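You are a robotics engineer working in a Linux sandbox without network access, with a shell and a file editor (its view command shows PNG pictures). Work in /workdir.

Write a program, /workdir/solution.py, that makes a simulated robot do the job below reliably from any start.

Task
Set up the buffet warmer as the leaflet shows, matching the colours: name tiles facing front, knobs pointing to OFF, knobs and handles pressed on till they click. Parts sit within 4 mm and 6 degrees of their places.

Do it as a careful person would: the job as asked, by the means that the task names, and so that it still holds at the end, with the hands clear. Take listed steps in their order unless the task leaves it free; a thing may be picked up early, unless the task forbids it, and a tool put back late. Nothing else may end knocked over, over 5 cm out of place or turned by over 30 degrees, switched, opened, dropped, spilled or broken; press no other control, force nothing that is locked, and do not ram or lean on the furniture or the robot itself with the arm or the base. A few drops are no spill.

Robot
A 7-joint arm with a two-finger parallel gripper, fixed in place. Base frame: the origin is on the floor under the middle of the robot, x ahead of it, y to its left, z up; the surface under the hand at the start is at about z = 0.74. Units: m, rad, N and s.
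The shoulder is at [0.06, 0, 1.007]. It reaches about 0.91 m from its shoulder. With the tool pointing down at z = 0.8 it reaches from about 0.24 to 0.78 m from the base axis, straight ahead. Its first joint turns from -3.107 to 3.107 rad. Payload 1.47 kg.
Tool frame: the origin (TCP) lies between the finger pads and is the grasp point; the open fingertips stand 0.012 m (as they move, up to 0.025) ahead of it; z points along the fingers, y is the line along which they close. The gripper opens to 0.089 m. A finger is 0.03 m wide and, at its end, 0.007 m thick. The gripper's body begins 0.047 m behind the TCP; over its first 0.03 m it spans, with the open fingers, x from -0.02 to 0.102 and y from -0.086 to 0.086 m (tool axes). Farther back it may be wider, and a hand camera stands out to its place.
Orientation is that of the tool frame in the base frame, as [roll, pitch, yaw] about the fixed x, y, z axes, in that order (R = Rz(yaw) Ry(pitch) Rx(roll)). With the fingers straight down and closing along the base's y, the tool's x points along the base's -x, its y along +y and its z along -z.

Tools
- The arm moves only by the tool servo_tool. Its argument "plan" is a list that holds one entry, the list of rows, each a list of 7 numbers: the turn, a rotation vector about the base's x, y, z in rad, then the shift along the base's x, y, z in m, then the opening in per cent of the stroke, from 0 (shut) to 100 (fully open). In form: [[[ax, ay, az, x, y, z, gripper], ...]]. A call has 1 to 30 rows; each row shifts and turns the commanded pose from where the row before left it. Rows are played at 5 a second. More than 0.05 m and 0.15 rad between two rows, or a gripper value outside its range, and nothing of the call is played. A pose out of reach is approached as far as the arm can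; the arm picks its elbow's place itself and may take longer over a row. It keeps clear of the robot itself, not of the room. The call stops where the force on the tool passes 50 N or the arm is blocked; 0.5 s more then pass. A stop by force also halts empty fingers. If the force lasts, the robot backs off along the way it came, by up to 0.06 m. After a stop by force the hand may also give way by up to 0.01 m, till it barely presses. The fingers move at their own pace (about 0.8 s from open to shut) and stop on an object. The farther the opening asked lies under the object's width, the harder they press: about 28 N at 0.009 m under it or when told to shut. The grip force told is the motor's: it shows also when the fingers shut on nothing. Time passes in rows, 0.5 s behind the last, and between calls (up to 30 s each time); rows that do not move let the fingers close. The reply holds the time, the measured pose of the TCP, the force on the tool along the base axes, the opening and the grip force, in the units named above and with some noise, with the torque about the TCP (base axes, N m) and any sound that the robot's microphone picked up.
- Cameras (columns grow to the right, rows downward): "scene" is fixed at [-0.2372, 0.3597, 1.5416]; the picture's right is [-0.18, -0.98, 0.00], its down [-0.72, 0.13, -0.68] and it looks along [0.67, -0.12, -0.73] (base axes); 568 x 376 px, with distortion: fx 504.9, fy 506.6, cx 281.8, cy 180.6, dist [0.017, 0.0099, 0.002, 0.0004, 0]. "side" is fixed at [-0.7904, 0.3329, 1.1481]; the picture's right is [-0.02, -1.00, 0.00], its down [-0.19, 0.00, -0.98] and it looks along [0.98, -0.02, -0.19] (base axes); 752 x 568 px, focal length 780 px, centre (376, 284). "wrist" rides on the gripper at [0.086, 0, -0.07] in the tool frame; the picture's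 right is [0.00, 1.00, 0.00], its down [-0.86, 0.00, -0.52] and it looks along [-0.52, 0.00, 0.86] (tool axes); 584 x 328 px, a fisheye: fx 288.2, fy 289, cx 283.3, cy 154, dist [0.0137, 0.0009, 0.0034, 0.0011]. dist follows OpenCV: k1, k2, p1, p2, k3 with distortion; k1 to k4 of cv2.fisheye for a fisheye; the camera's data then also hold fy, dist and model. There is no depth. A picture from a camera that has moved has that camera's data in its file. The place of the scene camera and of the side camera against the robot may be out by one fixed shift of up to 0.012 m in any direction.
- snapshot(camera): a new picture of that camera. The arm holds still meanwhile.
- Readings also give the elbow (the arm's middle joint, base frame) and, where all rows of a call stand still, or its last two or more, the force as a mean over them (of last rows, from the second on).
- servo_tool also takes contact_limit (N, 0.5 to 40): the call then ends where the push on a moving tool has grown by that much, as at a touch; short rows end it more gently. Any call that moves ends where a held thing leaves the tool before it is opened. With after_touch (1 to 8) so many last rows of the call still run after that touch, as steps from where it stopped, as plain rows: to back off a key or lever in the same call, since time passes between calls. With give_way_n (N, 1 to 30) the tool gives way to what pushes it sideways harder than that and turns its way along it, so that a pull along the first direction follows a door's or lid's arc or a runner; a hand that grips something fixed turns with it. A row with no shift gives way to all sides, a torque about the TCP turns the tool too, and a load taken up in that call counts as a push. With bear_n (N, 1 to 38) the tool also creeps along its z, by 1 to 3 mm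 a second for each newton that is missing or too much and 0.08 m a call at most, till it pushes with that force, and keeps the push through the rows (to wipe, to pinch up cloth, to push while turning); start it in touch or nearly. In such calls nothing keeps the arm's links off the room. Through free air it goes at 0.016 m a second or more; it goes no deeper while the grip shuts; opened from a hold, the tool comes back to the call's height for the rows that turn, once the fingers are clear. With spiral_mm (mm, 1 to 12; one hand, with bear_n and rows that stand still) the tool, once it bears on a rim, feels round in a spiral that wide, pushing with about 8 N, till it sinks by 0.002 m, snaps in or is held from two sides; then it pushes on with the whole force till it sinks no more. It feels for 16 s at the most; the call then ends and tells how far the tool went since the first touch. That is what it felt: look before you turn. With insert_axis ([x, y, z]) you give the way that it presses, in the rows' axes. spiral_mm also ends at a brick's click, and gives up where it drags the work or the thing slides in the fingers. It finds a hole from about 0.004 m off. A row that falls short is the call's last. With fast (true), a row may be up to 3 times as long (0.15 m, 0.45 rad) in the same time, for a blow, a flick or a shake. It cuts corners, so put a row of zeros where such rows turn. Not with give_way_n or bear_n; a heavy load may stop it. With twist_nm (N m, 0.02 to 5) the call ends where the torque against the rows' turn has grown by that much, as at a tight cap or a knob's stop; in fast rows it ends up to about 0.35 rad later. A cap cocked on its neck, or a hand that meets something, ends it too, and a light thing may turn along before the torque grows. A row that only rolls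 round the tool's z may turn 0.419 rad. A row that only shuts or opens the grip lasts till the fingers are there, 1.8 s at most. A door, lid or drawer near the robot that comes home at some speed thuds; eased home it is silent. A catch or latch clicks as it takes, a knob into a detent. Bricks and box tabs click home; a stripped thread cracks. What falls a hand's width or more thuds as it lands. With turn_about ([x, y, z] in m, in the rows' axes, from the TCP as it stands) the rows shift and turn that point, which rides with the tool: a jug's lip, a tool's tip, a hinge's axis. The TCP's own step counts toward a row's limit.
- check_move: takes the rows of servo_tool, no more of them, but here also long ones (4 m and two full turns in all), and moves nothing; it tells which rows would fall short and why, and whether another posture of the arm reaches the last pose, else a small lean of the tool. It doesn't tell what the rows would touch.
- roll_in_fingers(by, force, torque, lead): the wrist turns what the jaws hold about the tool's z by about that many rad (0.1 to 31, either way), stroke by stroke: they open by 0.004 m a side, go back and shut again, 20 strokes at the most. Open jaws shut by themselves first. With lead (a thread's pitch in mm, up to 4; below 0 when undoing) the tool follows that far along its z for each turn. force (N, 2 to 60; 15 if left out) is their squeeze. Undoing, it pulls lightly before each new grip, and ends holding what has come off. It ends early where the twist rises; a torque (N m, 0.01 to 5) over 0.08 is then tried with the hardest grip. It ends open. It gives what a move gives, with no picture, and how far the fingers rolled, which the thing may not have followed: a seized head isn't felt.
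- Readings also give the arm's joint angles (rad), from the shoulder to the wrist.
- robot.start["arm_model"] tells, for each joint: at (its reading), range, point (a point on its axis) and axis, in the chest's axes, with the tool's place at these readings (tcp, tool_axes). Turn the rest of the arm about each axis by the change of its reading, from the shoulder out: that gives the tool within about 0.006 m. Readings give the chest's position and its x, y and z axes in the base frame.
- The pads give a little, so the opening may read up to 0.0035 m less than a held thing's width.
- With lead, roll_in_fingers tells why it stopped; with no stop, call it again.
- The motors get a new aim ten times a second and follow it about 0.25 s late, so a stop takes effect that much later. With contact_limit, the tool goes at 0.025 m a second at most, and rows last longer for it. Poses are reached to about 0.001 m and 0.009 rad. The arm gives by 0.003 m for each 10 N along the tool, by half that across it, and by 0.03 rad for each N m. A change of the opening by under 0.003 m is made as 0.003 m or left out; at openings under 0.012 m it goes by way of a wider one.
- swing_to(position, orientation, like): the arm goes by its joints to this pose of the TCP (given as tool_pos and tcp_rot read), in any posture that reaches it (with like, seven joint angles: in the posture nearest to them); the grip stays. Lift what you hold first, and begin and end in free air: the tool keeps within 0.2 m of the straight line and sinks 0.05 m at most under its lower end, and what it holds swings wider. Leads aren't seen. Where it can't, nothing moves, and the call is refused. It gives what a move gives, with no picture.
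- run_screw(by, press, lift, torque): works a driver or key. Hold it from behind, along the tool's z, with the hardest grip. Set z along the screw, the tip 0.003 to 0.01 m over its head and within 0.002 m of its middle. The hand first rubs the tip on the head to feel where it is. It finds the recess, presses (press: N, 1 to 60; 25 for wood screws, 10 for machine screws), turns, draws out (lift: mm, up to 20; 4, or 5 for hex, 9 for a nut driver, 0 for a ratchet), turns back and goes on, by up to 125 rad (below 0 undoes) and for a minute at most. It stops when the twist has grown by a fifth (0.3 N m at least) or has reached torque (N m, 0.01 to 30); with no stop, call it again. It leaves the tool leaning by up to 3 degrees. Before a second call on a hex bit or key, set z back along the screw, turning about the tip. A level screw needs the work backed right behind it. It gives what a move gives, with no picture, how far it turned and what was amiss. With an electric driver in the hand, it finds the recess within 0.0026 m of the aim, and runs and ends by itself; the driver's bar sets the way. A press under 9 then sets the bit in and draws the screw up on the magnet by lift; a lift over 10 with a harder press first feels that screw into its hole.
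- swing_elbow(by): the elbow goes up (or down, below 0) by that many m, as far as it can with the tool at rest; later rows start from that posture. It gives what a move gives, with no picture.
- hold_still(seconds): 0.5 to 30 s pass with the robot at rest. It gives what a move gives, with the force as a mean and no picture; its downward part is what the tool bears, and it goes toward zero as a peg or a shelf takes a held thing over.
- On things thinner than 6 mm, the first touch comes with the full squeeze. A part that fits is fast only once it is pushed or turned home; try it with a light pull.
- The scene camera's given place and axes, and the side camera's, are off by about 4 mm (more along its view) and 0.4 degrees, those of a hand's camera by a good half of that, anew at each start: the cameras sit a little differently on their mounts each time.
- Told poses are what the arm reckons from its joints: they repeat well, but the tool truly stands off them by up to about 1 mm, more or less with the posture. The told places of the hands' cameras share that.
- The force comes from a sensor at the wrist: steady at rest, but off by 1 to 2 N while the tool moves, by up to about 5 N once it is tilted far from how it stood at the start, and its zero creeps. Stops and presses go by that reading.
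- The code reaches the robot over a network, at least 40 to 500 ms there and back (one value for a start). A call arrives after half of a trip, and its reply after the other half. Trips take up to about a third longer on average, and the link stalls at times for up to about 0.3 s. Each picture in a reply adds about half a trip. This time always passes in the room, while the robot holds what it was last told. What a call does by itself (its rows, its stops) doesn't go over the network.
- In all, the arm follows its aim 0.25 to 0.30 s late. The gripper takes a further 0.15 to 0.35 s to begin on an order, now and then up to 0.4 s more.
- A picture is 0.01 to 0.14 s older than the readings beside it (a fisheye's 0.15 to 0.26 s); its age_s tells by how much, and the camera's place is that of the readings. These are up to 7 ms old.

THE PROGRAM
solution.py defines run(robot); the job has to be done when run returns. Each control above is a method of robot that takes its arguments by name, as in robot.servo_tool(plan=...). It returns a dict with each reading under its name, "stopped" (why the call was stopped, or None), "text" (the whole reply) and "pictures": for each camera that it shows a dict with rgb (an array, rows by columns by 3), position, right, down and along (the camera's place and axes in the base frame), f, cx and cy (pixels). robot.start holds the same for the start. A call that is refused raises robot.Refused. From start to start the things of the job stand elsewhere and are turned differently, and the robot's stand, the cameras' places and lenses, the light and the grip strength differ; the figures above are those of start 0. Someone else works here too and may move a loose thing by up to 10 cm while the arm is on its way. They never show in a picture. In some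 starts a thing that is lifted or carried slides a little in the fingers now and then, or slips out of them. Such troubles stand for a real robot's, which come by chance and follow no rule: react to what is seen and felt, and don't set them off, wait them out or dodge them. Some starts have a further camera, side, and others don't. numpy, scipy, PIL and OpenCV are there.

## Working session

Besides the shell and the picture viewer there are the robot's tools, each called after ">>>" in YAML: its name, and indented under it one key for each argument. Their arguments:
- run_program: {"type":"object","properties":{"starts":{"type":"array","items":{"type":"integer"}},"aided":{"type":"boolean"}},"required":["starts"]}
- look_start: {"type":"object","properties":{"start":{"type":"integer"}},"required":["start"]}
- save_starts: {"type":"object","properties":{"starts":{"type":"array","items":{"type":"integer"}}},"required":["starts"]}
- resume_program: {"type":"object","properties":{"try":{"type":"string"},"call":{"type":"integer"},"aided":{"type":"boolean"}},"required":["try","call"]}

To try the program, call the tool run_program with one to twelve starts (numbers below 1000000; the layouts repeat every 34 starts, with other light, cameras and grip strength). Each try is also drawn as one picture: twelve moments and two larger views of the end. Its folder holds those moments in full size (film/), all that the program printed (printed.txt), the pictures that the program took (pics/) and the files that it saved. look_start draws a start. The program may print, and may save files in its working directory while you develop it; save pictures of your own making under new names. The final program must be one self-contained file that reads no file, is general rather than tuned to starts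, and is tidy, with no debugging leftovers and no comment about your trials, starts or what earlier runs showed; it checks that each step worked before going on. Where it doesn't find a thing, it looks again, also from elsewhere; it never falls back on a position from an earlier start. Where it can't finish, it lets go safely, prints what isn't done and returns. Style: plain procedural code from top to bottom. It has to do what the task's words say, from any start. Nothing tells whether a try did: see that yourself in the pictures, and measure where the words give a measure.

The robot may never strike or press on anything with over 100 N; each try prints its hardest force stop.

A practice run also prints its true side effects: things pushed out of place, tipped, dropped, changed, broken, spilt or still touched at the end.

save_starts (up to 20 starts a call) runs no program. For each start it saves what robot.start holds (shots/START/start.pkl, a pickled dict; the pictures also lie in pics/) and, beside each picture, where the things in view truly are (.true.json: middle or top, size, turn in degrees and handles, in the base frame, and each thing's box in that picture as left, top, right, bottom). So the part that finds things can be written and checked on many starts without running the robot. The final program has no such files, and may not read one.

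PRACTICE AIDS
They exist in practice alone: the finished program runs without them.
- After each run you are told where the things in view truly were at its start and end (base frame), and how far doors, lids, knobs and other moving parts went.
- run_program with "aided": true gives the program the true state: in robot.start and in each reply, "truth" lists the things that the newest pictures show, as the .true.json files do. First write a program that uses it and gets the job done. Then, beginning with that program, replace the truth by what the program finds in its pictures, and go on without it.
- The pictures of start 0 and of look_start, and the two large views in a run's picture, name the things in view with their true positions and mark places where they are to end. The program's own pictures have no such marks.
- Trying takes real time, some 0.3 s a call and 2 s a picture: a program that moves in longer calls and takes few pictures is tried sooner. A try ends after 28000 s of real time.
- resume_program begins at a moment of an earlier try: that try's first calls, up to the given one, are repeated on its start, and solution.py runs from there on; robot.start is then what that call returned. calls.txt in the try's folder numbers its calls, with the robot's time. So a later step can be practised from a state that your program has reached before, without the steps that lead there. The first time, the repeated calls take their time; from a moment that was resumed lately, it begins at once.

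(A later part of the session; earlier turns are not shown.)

>>> run_program:
  starts: [138,140,144,145,146,149,154,157,162,164,167,168]

```text
start 138: the program ran to its end; ended at 1166 s after 568 calls; force stops 0; side effects: none; picture: runs/033_start138/film.png
truly, at the start (base frame, m): buffet warmer middle [0.521, 0.324, 0.783], turned 136.0 degrees; yellow crock middle [0.218, 0.491, 0.778], turned 47.0 degrees; crock lid middle [0.546, -0.039, 0.763], turned 41.0 degrees; yellow name tile middle [0.321, 0.168, 0.774], turned -48.0 degrees; yellow buffet spoon middle [0.483, 0.024, 0.816], turned -42.0 degrees; red crock middle [0.334, 0.6, 0.778], turned 3.0 degrees; crock lid middle [0.745, -0.124, 0.763], turned 49.0 degrees; red name tile middle [0.219, 0.279, 0.774], turned -48.0 degrees; red buffet spoon middle [0.439, 0.064, 0.816], turned -42.0 degrees; green crock middle [0.142, 0.371, 0.778], turned -38.0 degrees; crock lid middle [0.679, 0.0, 0.763], turned 45.0 degrees; green name tile middle [0.27, 0.224, 0.774], turned -48.0 degrees; green buffet spoon middle [0.394, 0.104, 0.816], turned -42.0 degrees; white heat knob middle [0.269, 0.348, 0.75], turned -3.0 degrees; white heat knob middle [0.299, 0.288, 0.75], turned -112.0 degrees; white heat knob middle [0.371, 0.246, 0.75], turned -66.0 degrees
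truly, at the end (base frame, m): buffet warmer middle [0.521, 0.323, 0.783], turned 136.0 degrees; yellow crock middle [0.597, 0.22, 0.803], turned 4.0 degrees; crock lid middle [0.415, 0.393, 0.859], turned 88.0 degrees; yellow name tile middle [0.681, 0.271, 0.794], turned 136.0 degrees; yellow buffet spoon middle [0.546, 0.168, 0.844], turned 136.0 degrees; red crock middle [0.504, 0.305, 0.803], turned -26.0 degrees; crock lid middle [0.504, 0.307, 0.862], turned 95.0 degrees; red name tile middle [0.591, 0.357, 0.794], turned 136.0 degrees; red buffet spoon middle [0.454, 0.253, 0.844], turned 136.0 degrees; green crock middle [0.415, 0.393, 0.803], turned -65.0 degrees; crock lid middle [0.596, 0.22, 0.859], turned 61.0 degrees; green name tile middle [0.5, 0.444, 0.794], turned 137.0 degrees; green buffet spoon middle [0.363, 0.34, 0.844], turned 136.0 degrees; white heat knob middle [0.549, 0.397, 0.782], turned 136.0 degrees; white heat knob middle [0.639, 0.31, 0.782], turned 138.0 degrees; white heat knob middle [0.458, 0.483, 0.782], turned 137.0 degrees
stopped: there is no place to look from
the warmer is set up

start 140: the program ran to its end; ended at 1075 s after 522 calls; force stops 0; side effects: none; picture: runs/033_start140/film.png
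truly, at the start (base frame, m): buffet warmer middle [0.604, 0.39, 0.783], turned -46.0 degrees; yellow crock middle [0.297, 0.561, 0.778], turned 79.0 degrees; crock lid middle [0.613, 0.015, 0.763], turned 41.0 degrees; yellow name tile middle [0.37, 0.25, 0.774], turned -48.0 degrees; yellow buffet spoon middle [0.543, 0.091, 0.816], turned -48.0 degrees; red crock middle [0.438, 0.636, 0.778], turned 33.0 degrees; crock lid middle [0.789, -0.108, 0.763], turned 116.0 degrees; red name tile middle [0.269, 0.361, 0.774], turned -48.0 degrees; red buffet spoon middle [0.504, 0.135, 0.816], turned -48.0 degrees; green crock middle [0.17, 0.462, 0.778], turned -167.0 degrees; crock lid middle [0.752, 0.063, 0.763], turned 54.0 degrees; green name tile middle [0.32, 0.305, 0.774], turned -48.0 degrees; green buffet spoon middle [0.464, 0.18, 0.816], turned -48.0 degrees; white heat knob middle [0.32, 0.438, 0.75], turned 93.0 degrees; white heat knob middle [0.355, 0.375, 0.75], turned -76.0 degrees; white heat knob middle [0.421, 0.327, 0.75], turned 0.0 degrees
truly, at the end (base frame, m): buffet warmer middle [0.604, 0.39, 0.783], turned -46.0 degrees; yellow crock middle [0.532, 0.497, 0.803], turned 65.0 degrees; crock lid middle [0.533, 0.496, 0.859], turned 86.0 degrees; yellow name tile middle [0.446, 0.448, 0.794], turned -45.0 degrees; yellow buffet spoon middle [0.586, 0.548, 0.844], turned -46.0 degrees; red crock middle [0.621, 0.406, 0.803], turned -28.0 degrees; crock lid middle [0.709, 0.318, 0.859], turned 161.0 degrees; red name tile middle [0.534, 0.36, 0.794], turned -46.0 degrees; red buffet spoon middle [0.674, 0.458, 0.844], turned -46.0 degrees; green crock middle [0.707, 0.317, 0.803], turned 163.0 degrees; crock lid middle [0.621, 0.407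, 0.859], turned 83.0 degrees; green name tile middle [0.621, 0.27, 0.794], turned -45.0 degrees; green buffet spoon middle [0.761, 0.37, 0.844], turned -45.0 degrees; white heat knob middle [0.661, 0.229, 0.782], turned -47.0 degrees; white heat knob middle [0.486, 0.408, 0.782], turned -45.0 degrees; white heat knob middle [0.574, 0.318, 0.782], turned -46.0 degrees
the warmer is set up

start 144: the program ran to its end; ended at 1168 s after 557 calls; force stops 0; side effects: none; picture: runs/033_start144/film.png
truly, at the start (base frame, m): buffet warmer middle [0.588, 0.252, 0.783], turned -45.0 degrees; yellow crock middle [0.316, 0.407, 0.778], turned -96.0 degrees; crock lid middle [0.615, -0.11, 0.763], turned 39.0 degrees; yellow name tile middle [0.397, 0.108, 0.774], turned -45.0 degrees; yellow buffet spoon middle [0.532, -0.06, 0.816], turned -63.0 degrees; red crock middle [0.44, 0.533, 0.778], turned -108.0 degrees; crock lid middle [0.823, -0.177, 0.763], turned -58.0 degrees; red name tile middle [0.291, 0.214, 0.774], turned -45.0 degrees; red buffet spoon middle [0.504, -0.007, 0.816], turned -63.0 degrees; green crock middle [0.161, 0.327, 0.778], turned -147.0 degrees; crock lid middle [0.75, -0.071, 0.763], turned 45.0 degrees; green name tile middle [0.344, 0.161, 0.774], turned -45.0 degrees; green buffet spoon middle [0.476, 0.046, 0.816], turned -63.0 degrees; white heat knob middle [0.346, 0.286, 0.75], turned -18.0 degrees; white heat knob middle [0.383, 0.237, 0.75], turned -89.0 degrees; white heat knob middle [0.413, 0.181, 0.75], turned 56.0 degrees
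truly, at the end (base frame, m): buffet warmer middle [0.588, 0.252, 0.783], turned -45.0 degrees; yellow crock middle [0.517, 0.356, 0.803], turned -109.0 degrees; crock lid middle [0.516, 0.357, 0.859], turned 99.0 degrees; yellow name tile middle [0.43, 0.308, 0.794], turned -45.0 degrees; yellow buffet spoon middle [0.568, 0.408, 0.844], turned -45.0 degrees; red crock middle [0.604, 0.267, 0.803], turned -169.0 degrees; crock lid middle [0.693, 0.179, 0.859], turned -28.0 degrees; red name tile middle [0.518, 0.22, 0.794], turned -45.0 degrees; red buffet spoon middle [0.657, 0.32, 0.844], turned -45.0 degrees; green crock middle [0.693, 0.179, 0.803], turned 152.0 degrees; crock lid middle [0.605, 0.268, 0.859], turned 75.0 degrees; green name tile middle [0.606, 0.132, 0.794], turned -45.0 degrees; green buffet spoon middle [0.745, 0.231, 0.844], turned -45.0 degrees; white heat knob middle [0.558, 0.18, 0.782], turned -45.0 degrees; white heat knob middle [0.469, 0.268, 0.782], turned -44.0 degrees; white heat knob middle [0.646, 0.091, 0.782], turned -46.0 degrees
the warmer is set up

start 145: the program ran to its end; ended at 2401 s after 1112 calls; force stops 0; side effects: none; picture: runs/033_start145/film.png
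truly, at the start (base frame, m): buffet warmer middle [0.636, 0.318, 0.783], turned -45.0 degrees; yellow crock middle [0.347, 0.463, 0.778], turned 118.0 degrees; crock lid middle [0.648, -0.068, 0.763], turned 41.0 degrees; yellow name tile middle [0.428, 0.151, 0.774], turned -47.0 degrees; yellow buffet spoon middle [0.58, 0.019, 0.816], turned -46.0 degrees; red crock middle [0.456, 0.568, 0.778], turned -45.0 degrees; crock lid middle [0.725, -0.205, 0.763], turned 25.0 degrees; red name tile middle [0.326, 0.26, 0.774], turned -47.0 degrees; red buffet spoon middle [0.539, 0.062, 0.816], turned -46.0 degrees; green crock middle [0.247, 0.331, 0.778], turned -46.0 degrees; crock lid middle [0.785, -0.036, 0.763], turned 45.0 degrees; green name tile middle [0.377, 0.206, 0.774], turned -47.0 degrees; green buffet spoon middle [0.498, 0.106, 0.816], turned -46.0 degrees; white heat knob middle [0.373, 0.309, 0.75], turned 97.0 degrees; white heat knob middle [0.436, 0.29, 0.75], turned -105.0 degrees; white heat knob middle [0.459, 0.214, 0.75], turned 27.0 degrees
truly, at the end (base frame, m): buffet warmer middle [0.636, 0.318, 0.783], turned -45.0 degrees; yellow crock middle [0.564, 0.422, 0.803], turned 100.0 degrees; crock lid middle [0.653, 0.334, 0.859], turned 41.0 degrees; yellow name tile middle [0.477, 0.374, 0.794], turned -45.0 degrees; yellow buffet spoon middle [0.615, 0.475, 0.844], turned -47.0 degrees; red crock middle [0.652, 0.333, 0.803], turned -75.0 degrees; crock lid middle [0.563, 0.421, 0.859], turned 86.0 degrees; red name tile middle [0.566, 0.286, 0.794], turned -45.0 degrees; red buffet spoon middle [0.705, 0.387, 0.844], turned -45.0 degrees; green crock middle [0.742, 0.246, 0.803], turned -62.0 degrees; crock lid middle [0.743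, 0.246, 0.859], turned 60.0 degrees; green name tile middle [0.655, 0.198, 0.794], turned -45.0 degrees; green buffet spoon middle [0.794, 0.299, 0.844], turned -44.0 degrees; white heat knob middle [0.696, 0.158, 0.782], turned -46.0 degrees; white heat knob middle [0.518, 0.333, 0.782], turned -43.0 degrees; white heat knob middle [0.607, 0.245, 0.782], turned -46.0 degrees
a handle: it does not go into its seat
a handle: it does not click
a handle: the fingers did not get hold of it
a handle: it cannot be turned upright
a knob: it is not in the fingers
the warmer is set up

start 146: the program ran to its end; ended at 1298 s after 573 calls; force stops 0; side effects: none; picture: runs/033_start146/film.png
truly, at the start (base frame, m): buffet warmer middle [0.539, 0.311, 0.783], turned -40.0 degrees; yellow crock middle [0.275, 0.498, 0.778], turned 90.0 degrees; crock lid middle [0.597, -0.079, 0.763], turned 49.0 degrees; yellow name tile middle [0.343, 0.138, 0.774], turned -53.0 degrees; yellow buffet spoon middle [0.506, -0.021, 0.816], turned -50.0 degrees; red crock middle [0.388, 0.602, 0.778], turned -10.0 degrees; crock lid middle [0.793, -0.182, 0.763], turned -171.0 degrees; red name tile middle [0.252, 0.258, 0.774], turned -53.0 degrees; red buffet spoon middle [0.468, 0.025, 0.816], turned -50.0 degrees; green crock middle [0.146, 0.338, 0.778], turned 117.0 degrees; crock lid middle [0.7, -0.014, 0.763], turned 134.0 degrees; green name tile middle [0.297, 0.198, 0.774], turned -53.0 degrees; green buffet spoon middle [0.429, 0.071, 0.816], turned -50.0 degrees; white heat knob middle [0.288, 0.331, 0.75], turned -47.0 degrees; white heat knob middle [0.327, 0.282, 0.75], turned -5.0 degrees; white heat knob middle [0.387, 0.217, 0.75],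 turned 25.0 degrees
truly, at the end (base frame, m): buffet warmer middle [0.539, 0.311, 0.783], turned -40.0 degrees; yellow crock middle [0.457, 0.409, 0.803], turned 36.0 degrees; crock lid middle [0.554, 0.329, 0.859], turned 99.0 degrees; yellow name tile middle [0.376, 0.352, 0.794], turned -40.0 degrees; yellow buffet spoon middle [0.505, 0.465, 0.844], turned -40.0 degrees; red crock middle [0.555, 0.328, 0.803], turned -80.0 degrees; crock lid middle [0.65, 0.248, 0.859], turned -135.0 degrees; red name tile middle [0.472, 0.273, 0.794], turned -40.0 degrees; red buffet spoon middle [0.601, 0.386, 0.844], turned -39.0 degrees; green crock middle [0.65, 0.248, 0.803], turned 77.0 degrees; crock lid middle [0.457, 0.408, 0.859], turned -175.0 degrees; green name tile middle [0.568, 0.193, 0.794], turned -40.0 degrees; green buffet spoon middle [0.697, 0.306, 0.844], turned -41.0 degrees; white heat knob middle [0.612, 0.157, 0.782], turned -41.0 degrees; white heat knob middle [0.42, 0.316, 0.782], turned -40.0 degrees; white heat knob middle [0.516, 0.236, 0.782], turned -41.0 degrees
a knob: it is not in the fingers
the warmer is set up

start 149: the program ran to its end; ended at 1061 s after 570 calls; force stops 0; side effects: none; picture: runs/033_start149/film.png
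truly, at the start (base frame, m): buffet warmer middle [0.68, 0.325, 0.783], turned -46.0 degrees; yellow crock middle [0.379, 0.445, 0.778], turned 45.0 degrees; crock lid middle [0.719, -0.088, 0.763], turned -37.0 degrees; yellow name tile middle [0.468, 0.156, 0.774], turned -38.0 degrees; yellow buffet spoon middle [0.642, -0.014, 0.816], turned -52.0 degrees; red crock middle [0.439, 0.576, 0.778], turned 125.0 degrees; crock lid middle [0.904, -0.129, 0.763], turned -145.0 degrees; red name tile middle [0.35, 0.248, 0.774], turned -38.0 degrees; red buffet spoon middle [0.605, 0.033, 0.816], turned -52.0 degrees; green crock middle [0.26, 0.368, 0.778], turned -14.0 degrees; crock lid middle [0.822, -0.004, 0.763], turned 48.0 degrees; green name tile middle [0.409, 0.202, 0.774], turned -38.0 degrees; green buffet spoon middle [0.569, 0.081, 0.816], turned -52.0 degrees; white heat knob middle [0.421, 0.352, 0.75], turned -21.0 degrees; white heat knob middle [0.441, 0.281, 0.75], turned -106.0 degrees; white heat knob middle [0.493, 0.231, 0.75], turned 33.0 degrees
truly, at the end (base frame, m): buffet warmer middle [0.68, 0.325, 0.783], turned -46.0 degrees; yellow crock middle [0.609, 0.43, 0.803], turned 29.0 degrees; crock lid middle [0.608, 0.43, 0.859], turned 22.0 degrees; yellow name tile middle [0.522, 0.384, 0.794], turned -46.0 degrees; yellow buffet spoon middle [0.662, 0.482, 0.844], turned -46.0 degrees; red crock middle [0.696, 0.34, 0.803], turned 125.0 degrees; crock lid middle [0.784, 0.25, 0.859], turned -131.0 degrees; red name tile middle [0.609, 0.294, 0.794], turned -46.0 degrees; red buffet spoon middle [0.75, 0.392, 0.844], turned -46.0 degrees; green crock middle [0.784, 0.251, 0.803], turned -59.0 degrees; crock lid middle [0.697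, 0.341, 0.859], turned 78.0 degrees; green name tile middle [0.697, 0.203, 0.794], turned -46.0 degrees; green buffet spoon middle [0.837, 0.303, 0.844], turned -47.0 degrees; white heat knob middle [0.649, 0.253, 0.782], turned -45.0 degrees; white heat knob middle [0.562, 0.342, 0.782], turned -46.0 degrees; white heat knob middle [0.736, 0.163, 0.782], turned -47.0 degrees
the warmer is set up

start 154: the program ran to its end; ended at 1130 s after 594 calls; force stops 0; side effects: none; picture: runs/033_start154/film.png
truly, at the start (base frame, m): buffet warmer middle [0.575, 0.279, 0.783], turned -44.0 degrees; yellow crock middle [0.326, 0.457, 0.778], turned -147.0 degrees; crock lid middle [0.618, -0.109, 0.763], turned 45.0 degrees; yellow name tile middle [0.384, 0.101, 0.774], turned -45.0 degrees; yellow buffet spoon middle [0.54, -0.044, 0.816], turned -31.0 degrees; red crock middle [0.426, 0.557, 0.778], turned 69.0 degrees; crock lid middle [0.826, -0.189, 0.763], turned 55.0 degrees; red name tile middle [0.278, 0.207, 0.774], turned -45.0 degrees; red buffet spoon middle [0.488, -0.012, 0.816], turned -31.0 degrees; green crock middle [0.228, 0.324, 0.778], turned -114.0 degrees; crock lid middle [0.75, -0.071, 0.763], turned 45.0 degrees; green name tile middle [0.331, 0.154, 0.774], turned -45.0 degrees; green buffet spoon middle [0.437, 0.019, 0.816], turned -31.0 degrees; white heat knob middle [0.335, 0.286, 0.75], turned -7.0 degrees; white heat knob middle [0.376, 0.221, 0.75], turned -98.0 degrees; white heat knob middle [0.438, 0.196, 0.75], turned 50.0 degrees
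truly, at the end (base frame, m): buffet warmer middle [0.575, 0.279, 0.783], turned -44.0 degrees; yellow crock middle [0.502, 0.383, 0.803], turned -130.0 degrees; crock lid middle [0.501, 0.383, 0.859], turned 106.0 degrees; yellow name tile middle [0.415, 0.334, 0.794], turned -44.0 degrees; yellow buffet spoon middle [0.553, 0.436, 0.844], turned -45.0 degrees; red crock middle [0.591, 0.295, 0.803], turned -6.0 degrees; crock lid middle [0.681, 0.209, 0.859], turned 86.0 degrees; red name tile middle [0.504, 0.247, 0.794], turned -44.0 degrees; red buffet spoon middle [0.643, 0.349, 0.844], turned -47.0 degrees; green crock middle [0.68, 0.208, 0.803], turned -144.0 degrees; crock lid middle [0.591, 0.296, 0.859], turned 75.0 degrees; green name tile middle [0.594, 0.16, 0.794], turned -44.0 degrees; green buffet spoon middle [0.732, 0.262, 0.844], turned -44.0 degrees; white heat knob middle [0.635, 0.12, 0.782], turned -45.0 degrees; white heat knob middle [0.456, 0.294, 0.782], turned -44.0 degrees; white heat knob middle [0.546, 0.207, 0.782], turned -45.0 degrees
a knob: the fingers did not get hold of it
the warmer is set up

start 157: the program ran to its end; ended at 1248 s after 525 calls; force stops 0; side effects: none; picture: runs/033_start157/film.png
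truly, at the start (base frame, m): buffet warmer middle [0.58, 0.463, 0.783], turned -44.0 degrees; yellow crock middle [0.293, 0.633, 0.778], turned 138.0 degrees; crock lid middle [0.611, 0.099, 0.763], turned 44.0 degrees; yellow name tile middle [0.382, 0.312, 0.774], turned -41.0 degrees; yellow buffet spoon middle [0.543, 0.152, 0.816], turned -44.0 degrees; red crock middle [0.399, 0.746, 0.778], turned -86.0 degrees; crock lid middle [0.706, -0.039, 0.763], turned -122.0 degrees; red name tile middle [0.27, 0.412, 0.774], turned -41.0 degrees; red buffet spoon middle [0.5, 0.194, 0.816], turned -44.0 degrees; green crock middle [0.196, 0.508, 0.778], turned 141.0 degrees; crock lid middle [0.741, 0.144, 0.763], turned 36.0 degrees; green name tile middle [0.326, 0.362, 0.774], turned -41.0 degrees; green buffet spoon middle [0.457, 0.235, 0.816], turned -44.0 degrees; white heat knob middle [0.319, 0.509, 0.75], turned -61.0 degrees; white heat knob middle [0.387, 0.447, 0.75], turned -109.0 degrees; white heat knob middle [0.44, 0.394, 0.75], turned -13.0 degrees
truly, at the end (base frame, m): buffet warmer middle [0.58, 0.463, 0.783], turned -44.0 degrees; yellow crock middle [0.507, 0.565, 0.803], turned 95.0 degrees; crock lid middle [0.687, 0.392, 0.859], turned 15.0 degrees; yellow name tile middle [0.42, 0.517, 0.794], turned -44.0 degrees; yellow buffet spoon middle [0.558, 0.62, 0.844], turned -44.0 degrees; red crock middle [0.595, 0.477, 0.803], turned -119.0 degrees; crock lid middle [0.595, 0.477, 0.859], turned -74.0 degrees; red name tile middle [0.51, 0.43, 0.794], turned -44.0 degrees; red buffet spoon middle [0.648, 0.533, 0.844], turned -43.0 degrees; green crock middle [0.687, 0.392, 0.803], turned 97.0 degrees; crock lid middle [0.507,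 0.565, 0.859], turned 67.0 degrees; green name tile middle [0.601, 0.343, 0.794], turned -44.0 degrees; green buffet spoon middle [0.738, 0.446, 0.844], turned -44.0 degrees; white heat knob middle [0.552, 0.39, 0.782], turned -42.0 degrees; white heat knob middle [0.642, 0.303, 0.782], turned -44.0 degrees; white heat knob middle [0.462, 0.477, 0.782], turned -42.0 degrees
the warmer is set up

start 162: the program ran to its end; ended at 1279 s after 957 calls; force stops 0; side effects: none; picture: runs/033_start162/film.png
truly, at the start (base frame, m): buffet warmer middle [0.599, 0.469, 0.783], turned -42.0 degrees; yellow crock middle [0.266, 0.621, 0.778], turned -126.0 degrees; crock lid middle [0.658, 0.066, 0.763], turned 45.0 degrees; yellow name tile middle [0.381, 0.326, 0.774], turned -38.0 degrees; yellow buffet spoon middle [0.537, 0.173, 0.816], turned -48.0 degrees; red crock middle [0.376, 0.705, 0.778], turned 134.0 degrees; crock lid middle [0.847, -0.007, 0.763], turned -152.0 degrees; red name tile middle [0.263, 0.419, 0.774], turned -38.0 degrees; red buffet spoon middle [0.497, 0.217, 0.816], turned -48.0 degrees; green crock middle [0.182, 0.519, 0.778], turned 121.0 degrees; crock lid middle [0.77, 0.121, 0.763], turned 47.0 degrees; green name tile middle [0.322, 0.373, 0.774], turned -38.0 degrees; green buffet spoon middle [0.457, 0.262, 0.816], turned -48.0 degrees; white heat knob middle [0.312, 0.519, 0.75], turned -39.0 degrees; white heat knob middle [0.374, 0.47, 0.75], turned -114.0 degrees; white heat knob middle [0.429, 0.378, 0.75], turned 42.0 degrees
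truly, at the end (base frame, m): buffet warmer middle [0.599, 0.469, 0.783], turned -42.0 degrees; yellow crock middle [0.521, 0.569, 0.803], turned 177.0 degrees; crock lid middle [0.614, 0.486, 0.859], turned 93.0 degrees; yellow name tile middle [0.437, 0.516, 0.794], turned -42.0 degrees; yellow buffet spoon middle [0.57, 0.625, 0.844], turned -42.0 degrees; red crock middle [0.615, 0.486, 0.803], turned 92.0 degrees; crock lid middle [0.707, 0.403, 0.859], turned -119.0 degrees; red name tile middle [0.531, 0.433, 0.794], turned -42.0 degrees; red buffet spoon middle [0.664, 0.541, 0.844], turned -42.0 degrees; green crock middle [0.707, 0.403, 0.803], turned 80.0 degrees; crock lid middle [0.521, 0.57, 0.859], turned 80.0 degrees; green name tile middle [0.625, 0.35, 0.794], turned -41.0 degrees; green buffet spoon middle [0.757, 0.458, 0.844], turned -42.0 degrees; white heat knob middle [0.48, 0.478, 0.782], turned -42.0 degrees; white heat knob middle [0.573, 0.395, 0.782], turned -41.0 degrees; white heat knob middle [0.667, 0.312, 0.782], turned -40.0 degrees
the green spoon: there is no clear way for the arm
the warmer is set up

start 164: the program ran to its end; ended at 1257 s after 577 calls; force stops 0; side effects: none; picture: runs/033_start164/film.png
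truly, at the start (base frame, m): buffet warmer middle [0.553, 0.334, 0.783], turned -43.0 degrees; yellow crock middle [0.278, 0.52, 0.778], turned -122.0 degrees; crock lid middle [0.596, -0.012, 0.763], turned 47.0 degrees; yellow name tile middle [0.35, 0.205, 0.774], turned -38.0 degrees; yellow buffet spoon middle [0.521, 0.062, 0.816], turned -48.0 degrees; red crock middle [0.389, 0.591, 0.778], turned 131.0 degrees; crock lid middle [0.764, -0.106, 0.763], turned 26.0 degrees; red name tile middle [0.231, 0.297, 0.774], turned -38.0 degrees; red buffet spoon middle [0.481, 0.106, 0.816], turned -48.0 degrees; green crock middle [0.169, 0.422, 0.778], turned -150.0 degrees; crock lid middle [0.714, 0.035, 0.763], turned 45.0 degrees; green name tile middle [0.29, 0.251, 0.774], turned -38.0 degrees; green buffet spoon middle [0.441, 0.151, 0.816], turned -48.0 degrees; white heat knob middle [0.292, 0.383, 0.75], turned -12.0 degrees; white heat knob middle [0.334, 0.346, 0.75], turned 55.0 degrees; white heat knob middle [0.393, 0.282, 0.75], turned 42.0 degrees
truly, at the end (base frame, m): buffet warmer middle [0.553, 0.334, 0.783], turned -43.0 degrees; yellow crock middle [0.478, 0.436, 0.803], turned -149.0 degrees; crock lid middle [0.478, 0.436, 0.859], turned 94.0 degrees; yellow name tile middle [0.392, 0.385, 0.794], turned -43.0 degrees; yellow buffet spoon middle [0.529, 0.49, 0.844], turned -43.0 degrees; red crock middle [0.568, 0.349, 0.803], turned 117.0 degrees; crock lid middle [0.66, 0.264, 0.859], turned 58.0 degrees; red name tile middle [0.484, 0.299, 0.794], turned -43.0 degrees; red buffet spoon middle [0.619, 0.405, 0.844], turned -43.0 degrees; green crock middle [0.659, 0.264, 0.803], turned 151.0 degrees; crock lid middle [0.569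, 0.35, 0.859], turned 77.0 degrees; green name tile middle [0.576, 0.214, 0.794], turned -43.0 degrees; green buffet spoon middle [0.709, 0.318, 0.844], turned -43.0 degrees; white heat knob middle [0.526, 0.26, 0.782], turned -44.0 degrees; white heat knob middle [0.617, 0.175, 0.782], turned -44.0 degrees; white heat knob middle [0.434, 0.346, 0.782], turned -43.0 degrees
the warmer is set up

start 167: the program ran to its end; ended at 1332 s after 544 calls; force stops 0; side effects: none; picture: runs/033_start167/film.png
truly, at the start (base frame, m): buffet warmer middle [0.559, 0.393, 0.783], turned -45.0 degrees; yellow crock middle [0.321, 0.569, 0.778], turned 48.0 degrees; crock lid middle [0.644, -0.006, 0.763], turned 51.0 degrees; yellow name tile middle [0.405, 0.232, 0.774], turned -35.0 degrees; yellow buffet spoon middle [0.541, 0.08, 0.816], turned -45.0 degrees; red crock middle [0.401, 0.681, 0.778], turned 80.0 degrees; crock lid middle [0.833, -0.097, 0.763], turned 119.0 degrees; red name tile middle [0.282, 0.318, 0.774], turned -35.0 degrees; red buffet spoon middle [0.498, 0.123, 0.816], turned -45.0 degrees; green crock middle [0.199, 0.432, 0.778], turned 48.0 degrees; crock lid middle [0.758, 0.068, 0.763], turned 46.0 degrees; green name tile middle [0.343, 0.275, 0.774], turned -35.0 degrees; green buffet spoon middle [0.456, 0.165, 0.816], turned -45.0 degrees; white heat knob middle [0.32, 0.418, 0.75], turned -139.0 degrees; white heat knob middle [0.368, 0.365, 0.75], turned -93.0 degrees; white heat knob middle [0.419, 0.336, 0.75], turned 26.0 degrees
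truly, at the end (base frame, m): buffet warmer middle [0.559, 0.393, 0.783], turned -45.0 degrees; yellow crock middle [0.488, 0.498, 0.803], turned 78.0 degrees; crock lid middle [0.489, 0.499, 0.859], turned 94.0 degrees; yellow name tile middle [0.402, 0.45, 0.794], turned -45.0 degrees; yellow buffet spoon middle [0.541, 0.55, 0.844], turned -45.0 degrees; red crock middle [0.576, 0.409, 0.803], turned 51.0 degrees; crock lid middle [0.664, 0.321, 0.859], turned 148.0 degrees; red name tile middle [0.489, 0.362, 0.794], turned -45.0 degrees; red buffet spoon middle [0.628, 0.461, 0.844], turned -45.0 degrees; green crock middle [0.663, 0.32, 0.803], turned -13.0 degrees; crock lid middle [0.576, 0.409, 0.859], turned 90.0 degrees; green name tile middle [0.577, 0.273, 0.794], turned -45.0 degrees; green buffet spoon middle [0.716, 0.372, 0.844], turned -46.0 degrees; white heat knob middle [0.529, 0.321, 0.782], turned -47.0 degrees; white heat knob middle [0.441, 0.41, 0.782], turned -45.0 degrees; white heat knob middle [0.617, 0.232, 0.782], turned -45.0 degrees
a handle: it is not in the fingers
the warmer is set up

start 168: the program ran to its end; ended at 1325 s after 618 calls; force stops 0; side effects: none; picture: runs/033_start168/film.png
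truly, at the start (base frame, m): buffet warmer middle [0.546, 0.356, 0.783], turned -44.0 degrees; yellow crock middle [0.253, 0.541, 0.778], turned 27.0 degrees; crock lid middle [0.583, -0.003, 0.763], turned 45.0 degrees; yellow name tile middle [0.347, 0.21, 0.774], turned -49.0 degrees; yellow buffet spoon middle [0.485, 0.071, 0.816], turned -52.0 degrees; red crock middle [0.366, 0.648, 0.778], turned -141.0 degrees; crock lid middle [0.693, -0.139, 0.763], turned 140.0 degrees; red name tile middle [0.248, 0.323, 0.774], turned -49.0 degrees; red buffet spoon middle [0.449, 0.118, 0.816], turned -52.0 degrees; green crock middle [0.148, 0.431, 0.778], turned 95.0 degrees; crock lid middle [0.719, 0.029, 0.763], turned 46.0 degrees; green name tile middle [0.298, 0.267, 0.774], turned -49.0 degrees; green buffet spoon middle [0.412, 0.166, 0.816], turned -52.0 degrees; white heat knob middle [0.295, 0.386, 0.75], turned -26.0 degrees; white heat knob middle [0.328, 0.34, 0.75], turned -117.0 degrees; white heat knob middle [0.376, 0.291, 0.75], turned 8.0 degrees
truly, at the end (base frame, m): buffet warmer middle [0.546, 0.356, 0.783], turned -44.0 degrees; yellow crock middle [0.473, 0.46, 0.803], turned 14.0 degrees; crock lid middle [0.472, 0.461, 0.859], turned 91.0 degrees; yellow name tile middle [0.387, 0.409, 0.794], turned -44.0 degrees; yellow buffet spoon middle [0.523, 0.513, 0.844], turned -44.0 degrees; red crock middle [0.562, 0.373, 0.803], turned 176.0 degrees; crock lid middle [0.653, 0.287, 0.859], turned -174.0 degrees; red name tile middle [0.476, 0.323, 0.794], turned -44.0 degrees; red buffet spoon middle [0.614, 0.425, 0.844], turned -44.0 degrees; green crock middle [0.652, 0.286, 0.803], turned 34.0 degrees; crock lid middle [0.562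, 0.374, 0.859], turned 77.0 degrees; green name tile middle [0.566, 0.237, 0.794], turned -44.0 degrees; green buffet spoon middle [0.703, 0.34, 0.844], turned -43.0 degrees; white heat knob middle [0.518, 0.283, 0.782], turned -43.0 degrees; white heat knob middle [0.608, 0.196, 0.782], turned -43.0 degrees; white heat knob middle [0.428, 0.37, 0.782], turned -45.0 degrees
a handle: it is not where it was
the warmer is set up
```

```bash
cd /workdir; echo == 138; grep -n "lid" runs/033_start138/log.txt | cut -c1-190; grep -n -A14 "TAKE lid" runs/033_start138/log.txt | sed -n 1,48p | cut -c1-190;  tail -12 runs/033_start138/log.txt | cut -c1-200; echo == 162; sed -n '/TAKE spoon green/,$p' runs/033_start162/log.txt | cut -c1-200 | head -40
```

```text
== 138
9:      slid [0.1 0.  0. ]
23:      slid [ 0.3 -0.   0. ]
36:      slid [-0.2  0.  -0.3]
52:      slid [ 0.   0.  -0.1]
68:      slid [-0.1 -0.  -0.2]
84:      slid [-0.4 -0.  -0.3]
96:      slid [ 0.4 -0.  -1.4]
108:      slid [-1.2  0.   0.5]
113:    v41 fit lid 0.89 d [-0.5 -0.6  0. ] t [0. 0. 0.] [-337.7  101.8   -0. ] r[  0.    0.  178.6]
115:t579 TAKE lid None cost 0.0 w29 grip z [ 0. -0. -1.] x [-0.  1. -0.] at [-337.7  101.8   -0. ] r[  0.    0.  178.6] [-0.   0.6  0.   1.5  0.   1.   0. ]
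116:    v42 fit lid 0.80 d [-0.1  0.3  0. ] t [0. 0. 0.] [-337.9  102.1   -0. ] r[  0.    0.  178.6]
119:    v43 fit lid 0.43 d [ 0.3 -0.  -0.2] t [-0.   0.1 -0. ] in hand
120:      slid [ 0.3 -0.  -0.2]
124:    v44 SITS lid None True 0.55 [-1.   0.1 -0.2] [-0.1 -0.2  0. ]
125:    v45 fit lid 0.90 d [-0.8 -0.3  0. ] t [0. 0. 0.] [-471.9  146.1    0. ] r[  0.    0.  178.6]
127:t632 TAKE lid None cost 0.0 w29 grip z [ 0. -0. -1.] x [-0.  1. -0.] at [-471.9  146.1    0. ] r[  0.    0.  178.6] [-0.2  1.  -0.   0.9  0.   1.3  0.1]
128:    v46 fit lid 0.84 d [0.2 0.1 0. ] t [0. 0. 0.] [-471.7  146.2    0. ] r[  0.    0.  178.6]
131:    v47 fit lid 0.25 d [-0.1 -0.  -0.1] t [ 0.  0. -0.] in hand
132:      slid [-0.1 -0.  -0.1]
136:    v48 SITS lid None True 0.34 [1.  0.2 0. ] [ 0.3 -0.2  0. ]
137:    v49 fit lid 0.89 d [-0.7 -0.   0. ] t [0. 0. 0.] [-268.5  222.3    0. ] r[  0.    0.  178.6]
139:t685 TAKE lid None cost 0.0 w29 grip z [ 0.  -0.2 -1. ] x [-0.   1.  -0.2] at [-268.5  222.3    0. ] r[  0.    0.  178.6] [-0.1  0.4 -0.   1.9 -0.   1.1 -0.1]
140:    v50 fit lid 0.85 d [0. 0. 0.] t [0. 0. 0.] [-268.5  222.3    0. ] r[  0.    0.  178.6]
143:    v51 fit lid 0.38 d [-0.7  0.  -0.3] t [-0.  -0.2 -0. ] in hand
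144:      slid [-0.7 -0.  -0.3]
148:    v52 SITS lid None True 0.53 [-0.5 -0.6 -0.3] [-0.2 -0.1  0. ]
156:      slid [-0.3 -0.  -0.1]
168:      slid [0.2 0.  0. ]
180:      slid [ 1.3 -0.   3.7]
196:      slid [0.2 0.  0.1]
210:      slid [-0.3 -0.   0. ]
222:      slid [-0.2 -0.  -0.2]
115:t579 TAKE lid None cost 0.0 w29 grip z [ 0. -0. -1.] x [-0.  1. -0.] at [-337.7  101.8   -0. ] r[  0.    0.  178.6] [-0.   0.6  0.   1.5  0.   1.   0. ]
116-    v42 fit lid 0.80 d [-0.1  0.3  0. ] t [0. 0. 0.] [-337.9  102.1   -0. ] r[  0.    0.  178.6]
117-      shows 0.70
118-    t596 play {} asked [0. 0. 0.] went [ 0.   0.1 -0.1] F [0.8 0.7 0.3] gap 29.1 |  
119-    v43 fit lid 0.43 d [ 0.3 -0.  -0.2] t [-0.   0.1 -0. ] in hand
120-      slid [ 0.3 -0.  -0.2]
121-    v43 fit warmer 0.74 d [-0.3 -0.  -0. ] t [0. 0. 0.] [ 0. -0.  0.] r[0. 0. 0.]
122-      above 0.7 at [-125.5   -0.6] 150.0 F [-0.5 -1.2  0.3] off [-0.5 -0.5] gap 29.1
123-    t622 play {'bear_n': 5, 'insert_axis': [0, 0, -1]} asked [0. 0. 0.] went [ 0.   0.1 -0.1] F [0.6 1.  4.1] gap 29.1 |  
124-    v44 SITS lid None True 0.55 [-1.   0.1 -0.2] [-0.1 -0.2  0. ]
125-    v45 fit lid 0.90 d [-0.8 -0.3  0. ] t [0. 0. 0.] [-471.9  146.1    0. ] r[  0.    0.  178.6]
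126-      shows 0.90
127:t632 TAKE lid None cost 0.0 w29 grip z [ 0. -0. -1.] x [-0.  1. -0.] at [-471.9  146.1    0. ] r[  0.    0.  178.6] [-0.2  1.  -0.   0.9  0.   1.3  0.1]
128-    v46 fit lid 0.84 d [0.2 0.1 0. ] t [0. 0. 0.] [-471.7  146.2    0. ] r[  0.    0.  178.6]
129-      shows 0.83
130-    t648 play {} asked [0. 0. 0.] went [ 0.   0.1 -0.1] F [ 0.9  1.5 -0.2] gap 29.6 |  
131-    v47 fit lid 0.25 d [-0.1 -0.  -0.1] t [ 0.  0. -0.] in hand
132-      slid [-0.1 -0.  -0.1]
133-    v47 fit warmer 0.77 d [ 0.2 -0.1 -0. ] t [0. 0. 0.] [0. 0. 0.] r[ 0.  0. -0.]
134-      above 5.6 at [ 0.1 -0.2] 164.9 F [-0.4 -0.7  0.5] off [ 0.1 -0.4] gap 29.1
135-    t675 play {'bear_n': 5, 'insert_axis': [0, 0, -1]} asked [0. 0. 0.] went [ 0.2 -0.1 -0.4] F [-0.2 -0.6  4.9] gap 29.1 |  
136-    v48 SITS lid None True 0.34 [1.  0.2 0. ] [ 0.3 -0.2  0. ]
137-    v49 fit lid 0.89 d [-0.7 -0.   0. ] t [0. 0. 0.] [-268.5  222.3    0. ] r[  0.    0.  178.6]
138-      shows 0.90
139:t685 TAKE lid None cost 0.0 w29 grip z [ 0.  -0.2 -1. ] x [-0.   1.  -0.2] at [-268.5  222.3    0. ] r[  0.    0.  178.6] [-0.1  0.4 -0.   1.9 -0.   1.1 -0.1]
140-    v50 fit lid 0.85 d [0. 0. 0.] t [0. 0. 0.] [-268.5  222.3    0. ] r[  0.    0.  178.6]
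141-      shows 0.82
142-    t699 play {} asked [0. 0. 0.] went [0.1 0.  0.4] F [0.8 0.6 0.2] gap 29.6 |  
143-    v51 fit lid 0.38 d [-0.7  0.  -0.3] t [-0.  -0.2 -0. ] in hand
144-      slid [-0.7 -0.  -0.3]
145-    v51 fit warmer 0.68 d [0.3 0.1 0. ] t [0. 0. 0.] [0. 0. 0.] r[0. 0. 0.]
146-      above 0.4 at [125.1   0.2] -179.6 F [-0.4 -1.6  0.3] off [0.1 0.1] gap 29.6
147-    t726 play {'bear_n': 5, 'insert_axis': [0, 0, -1]} asked [0. 0. 0.] went [ 0.2  0.2 -0.3] F [ 0.5 -0.6  4.5] gap 29.6 |  
148-    v52 SITS lid None True 0.53 [-0.5 -0.6 -0.3] [-0.2 -0.1  0. ]
149-    v53 fit tile 0.72 d [-0.1  0.2  0. ] t [0.  0.  0.4] [ 37.9 228.   12. ] r[  0.    0.  176.1]
150-      shows 0.70
151-t733 TAKE tile yellow cost 4.7 w6 grip z [ 0.2 -0.  -1. ] x [ 1.  -0.   0.2] at [ 37.9 228.   12. ] r[  0.    0.  176.1] [ 0.7 -0.4  0.   2.7 -0.2  0.8  1.7]
152-    v54 fit tile 0.82 d [-0.  -0.1  0. ] t [0. 0. 0.] [ 37.8 227.9  12. ] r[  0.    0.  176.1]
153-      shows 0.47
t1098 TAKE spoon green cost 0.5 w34 grip z [ 0.  0. -1.] x [-0. -1. -0.] at [-60.2 224.5  12.1] r[  -0.    -0.  -178.2] [ 0.2 -0.4  0.1  2.5  0.1  1.   2.6]
    v78 fit spoon 0.84 d [ 1.1 -0.5  0. ] t [0.  0.  0.2] [-59.2 224.1  12.1] r[  -0.   -0. -178.]
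      shows 0.96
    t1120 play {} asked [0. 0. 0.] went [-0.3 -0.1  0.2] F [ 1.6  0.8 -0.7] gap 33.5 |  
    v79 fit spoon 0.59 d [-0.2  0.  -0.2] t [-0.  -0.1  0. ] in hand
      slid [-0.2 -0.  -0.2]
    v79 fit warmer 0.73 d [ 0.3  0.2 -0. ] t [ 0.  0. -0.] [0. 0. 0.] r[0. 0. 0.]
      above 0.1 at [126.   74.4] -0.1 F [-0.4 -1.8 -0.4] off [0.1 0.6] gap 33.5
    t1153 play {'bear_n': 5, 'insert_axis': [0, 0, -1]} asked [0. 0. 0.] went [ 1.1  1.5 -0.1] F [1.4 0.8 4.2] gap 33.5 |  
    v80 SITS spoon green True 0.85 [ 0.3  0.6 -0. ] [-0.3  0.1 -0. ]
stopped: there is no place to look from
the warmer is set up
== 162
t1031 TAKE spoon green cost 4.7 w34 grip z [-0.   0.8 -0.6] x [-0.   0.6  0.8] at [  31.3 -272.    12.1] r[ 0.   0.  -7.2] [ 0.3 -0.2 -0.   3.  -0.7 -0.6  0.3]
    v75 fit spoon 0.85 d [ 0.2 -0.2  0. ] t [0.  0.  0.4] [  31.5 -272.2   12.1] r[ 0.   0.  -6.9]
      shows 0.95
    t1049 play {} asked [0. 0. 0.] went [ 0.5 -0.3  0.2] F [ 0.2  0.3 -0.4] gap 33.5 |  
    swing refused [ 0.3 -0.2 -0.1  2.3 -2.1 -0.4  1.8] [ 0.4  0.1  0.   2.  -1.2 -0.1  1. ] [ 611.4  335.  1114.4] it found no way there; nothing moved
    swing refused [ 0.1 -0.2  0.1  2.2 -2.3 -0.5  2.1] [ 0.3  0.   0.1  1.9 -1.4 -0.2  1.2] [ 597.   353.9 1197. ] it found no way there; nothing moved
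    swing refused [ 0.  -0.2  0.2  2.  -2.5 -0.7  2.3] [ 0.2  0.   0.2  1.8 -1.5 -0.3  1.4] [ 583.8  362.1 1273. ] it found no way there; nothing moved
    swing refused [-0.1 -0.2  0.4  1.7 -2.6 -0.8  2.5] [ 0.1  0.   0.3  1.5 -1.6 -0.3  1.5] [ 562.4  370.7 1373.6] it found no way there; nothing moved
    swing refused [ 0.   0.1  0.4  1.6 -1.6 -0.5  1.4] [ 0.3  0.3  0.3  1.5 -0.6 -0.1  0.4] [ 699.3  387.3 1258.4] it found no way there; nothing moved
    swing refused [ 0.   0.1  0.4  1.6 -1.6 -0.5  1.4] [ 0.2  0.3  0.3  1.6 -0.6 -0.1  0.4] [ 682.5  373.  1275.7] it found no way there; nothing moved
    swing refused [ 0.   0.1  0.4  1.6 -1.6 -0.5  1.4] [ 0.2  0.2  0.3  1.6 -0.6 -0.   0.4] [ 667.8  359.7 1295.7] it found no way there; nothing moved
    swing refused [ 0.   0.1  0.4  1.6 -1.6 -0.5  1.4] [ 0.2  0.1  0.3  1.7 -0.6  0.   0.4] [ 651.1  338.2 1327.4] it found no way there; nothing moved
the green spoon: there is no clear way for the arm
    swing refused [ 0.   0.1  0.4  1.6 -1.6 -0.5  1.4] [ 0.5  0.1  0.2  1.8 -0.8  0.   0.8] [ 579.9  447.  1235.8] it found no way there; nothing moved
    swing refused [ 0.   0.1  0.4  1.6 -1.6 -0.5  1.4] [ 0.5  0.1  0.2  1.8 -0.8  0.   0.8] [ 579.9  447.  1235.8] it found no way there; nothing moved
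    swing refused [ 0.   0.1  0.4  1.6 -1.6 -0.5  1.4] [ 0.5  0.1  0.2  1.8 -0.8  0.   0.8] [ 579.9  447.  1235.8] it found no way there; nothing moved
    swing refused [ 0.   0.1  0.4  1.6 -1.6 -0.5  1.4] [ 0.5  0.1  0.2  1.8 -0.8  0.   0.8] [ 579.9  447.  1235.8] it found no way there; nothing moved
    swing refused [ 0.   0.1  0.4  1.6 -1.6 -0.5  1.4] [ 0.5  0.1  0.2  1.8 -0.8  0.   0.8] [ 579.9  447.  1235.8] it found no way there; nothing moved
    swing refused [ 0.   0.1  0.4  1.6 -1.6 -0.5  1.4] [ 0.5  0.1  0.2  1.7 -0.8  0.1  0.8] [ 584.5  440.  1257.6] it found no way there; nothing moved
    swing refused [ 0.   0.1  0.4  1.6 -1.6 -0.5  1.4] [ 0.5  0.1  0.2  1.7 -0.8  0.2  0.8] [ 592.   430.1 1287.9] it found no way there; nothing moved
    swing refused [ 0.   0.1  0.4  1.6 -1.6 -0.5  1.4] [ 0.5  0.1  0.2  1.6 -0.8  0.3  0.8] [ 605.6  415.1 1331.3] it found no way there; nothing moved
    swing refused [ 0.   0.1  0.4  1.6 -1.6 -0.5  1.4] [ 0.5  0.1  0.2  1.8 -0.8  0.   0.8] [ 579.9  447.  1235.8] it found no way there; nothing moved
    swing refused [ 0.   0.1  0.4  1.6 -1.6 -0.5  1.4] [ 0.5  0.1  0.2  1.8 -0.8  0.   0.8] [ 579.9  447.  1235.8] it found no way there; nothing moved
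    swing refused [ 0.   0.1  0.4  1.6 -1.6 -0.5  1.4] [ 0.5  0.1  0.2  1.8 -0.8  0.   0.8] [ 579.9  447.  1235.8] it found no way there; nothing moved
    swing refused [ 0.   0.1  0.4  1.6 -1.6 -0.5  1.4] [ 0.5  0.1  0.2  1.8 -0.8  0.   0.8] [ 579.9  447.  1235.8] it found no way there; nothing moved
    swing refused [ 0.   0.1  0.4  1.6 -1.6 -0.5  1.4] [ 0.5  0.1  0.2  1.8 -0.8  0.   0.8] [ 579.9  447.  1235.8] it found no way there; nothing moved
    swing refused [ 0.   0.1  0.4  1.6 -1.6 -0.5  1.4] [ 0.5  0.1  0.2  1.8 -0.8  0.1  0.8] [ 571.9  435.8 1256. ] it found no way there; nothing moved
    swing refused [ 0.   0.1  0.4  1.6 -1.6 -0.5  1.4] [ 0.5 -0.   0.2  1.8 -0.8  0.1  0.8] [ 562.7  419.5 1285.8] it found no way there; nothing moved
    swing refused [ 0.   0.1  0.4  1.6 -1.6 -0.5  1.4] [ 0.5 -0.1  0.2  1.8 -0.8  0.2  0.8] [ 552.6  395.6 1330.7] it found no way there; nothing moved
    swing refused [ 0.   0.1  0.4  1.6 -1.6 -0.5  1.4] [ 0.5  0.3  0.2  1.4 -0.8  0.3  0.8] [ 664.   424.7 1265.3] it found no way there; nothing moved
    swing refused [ 0.   0.1  0.4  1.6 -1.6 -0.5  1.4] [ 0.5  0.3  0.2  1.4 -0.8  0.3  0.8] [ 664.   424.7 1265.3] it found no way there; nothing moved
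    swing refused [ 0.   0.1  0.4  1.6 -1.6 -0.5  1.4] [ 0.5  0.3  0.2  1.4 -0.8  0.3  0.8] [ 664.   424.7 1265.3] it found no way there; nothing moved
    swing refused [ 0.   0.1  0.4  1.6 -1.6 -0.5  1.4] [ 0.5  0.3  0.2  1.4 -0.8  0.3  0.8] [ 664.   424.7 1265.3] it found no way there; nothing moved
    swing refused [ 0.   0.1  0.4  1.6 -1.6 -0.5  1.4] [ 0.5  0.3  0.2  1.4 -0.8  0.3  0.8] [ 664.   424.7 1265.3] it found no way there; nothing moved
    swing refused [ 0.   0.1  0.4  1.6 -1.6 -0.5  1.4] [ 0.5  0.3  0.2  1.4 -0.8  0.4  0.8] [ 668.   419.8 1276.7] it found no way there; nothing moved
    swing refused [ 0.   0.1  0.4  1.6 -1.6 -0.5  1.4] [ 0.5  0.3  0.2  1.3 -0.8  0.5  0.8] [ 683.7  403.7 1310.9] it found no way there; nothing moved
    swing refused [ 0.   0.1  0.4  1.6 -1.6 -0.5  1.4] [ 0.5  0.3  0.2  1.2 -0.8  0.5  0.8] [ 675.7  381.8 1350.5] it found no way there; nothing moved
    swing refused [ 0.   0.1  0.4  1.6 -1.6 -0.5  1.4] [ 0.5  0.3  0.2  1.4 -0.8  0.3  0.8] [ 664.   424.7 1265.3] it found no way there; nothing moved
    swing refused [ 0.   0.1  0.4  1.6 -1.6 -0.5  1.4] [ 0.5  0.3  0.2  1.4 -0.8  0.3  0.8] [ 664.   424.7 1265.3] it found no way there; nothing moved
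    swing refused [ 0.   0.1  0.4  1.6 -1.6 -0.5  1.4] [ 0.5  0.3  0.2  1.4 -0.8  0.3  0.8] [ 664.   424.7 1265.3] it found no way there; nothing moved
```

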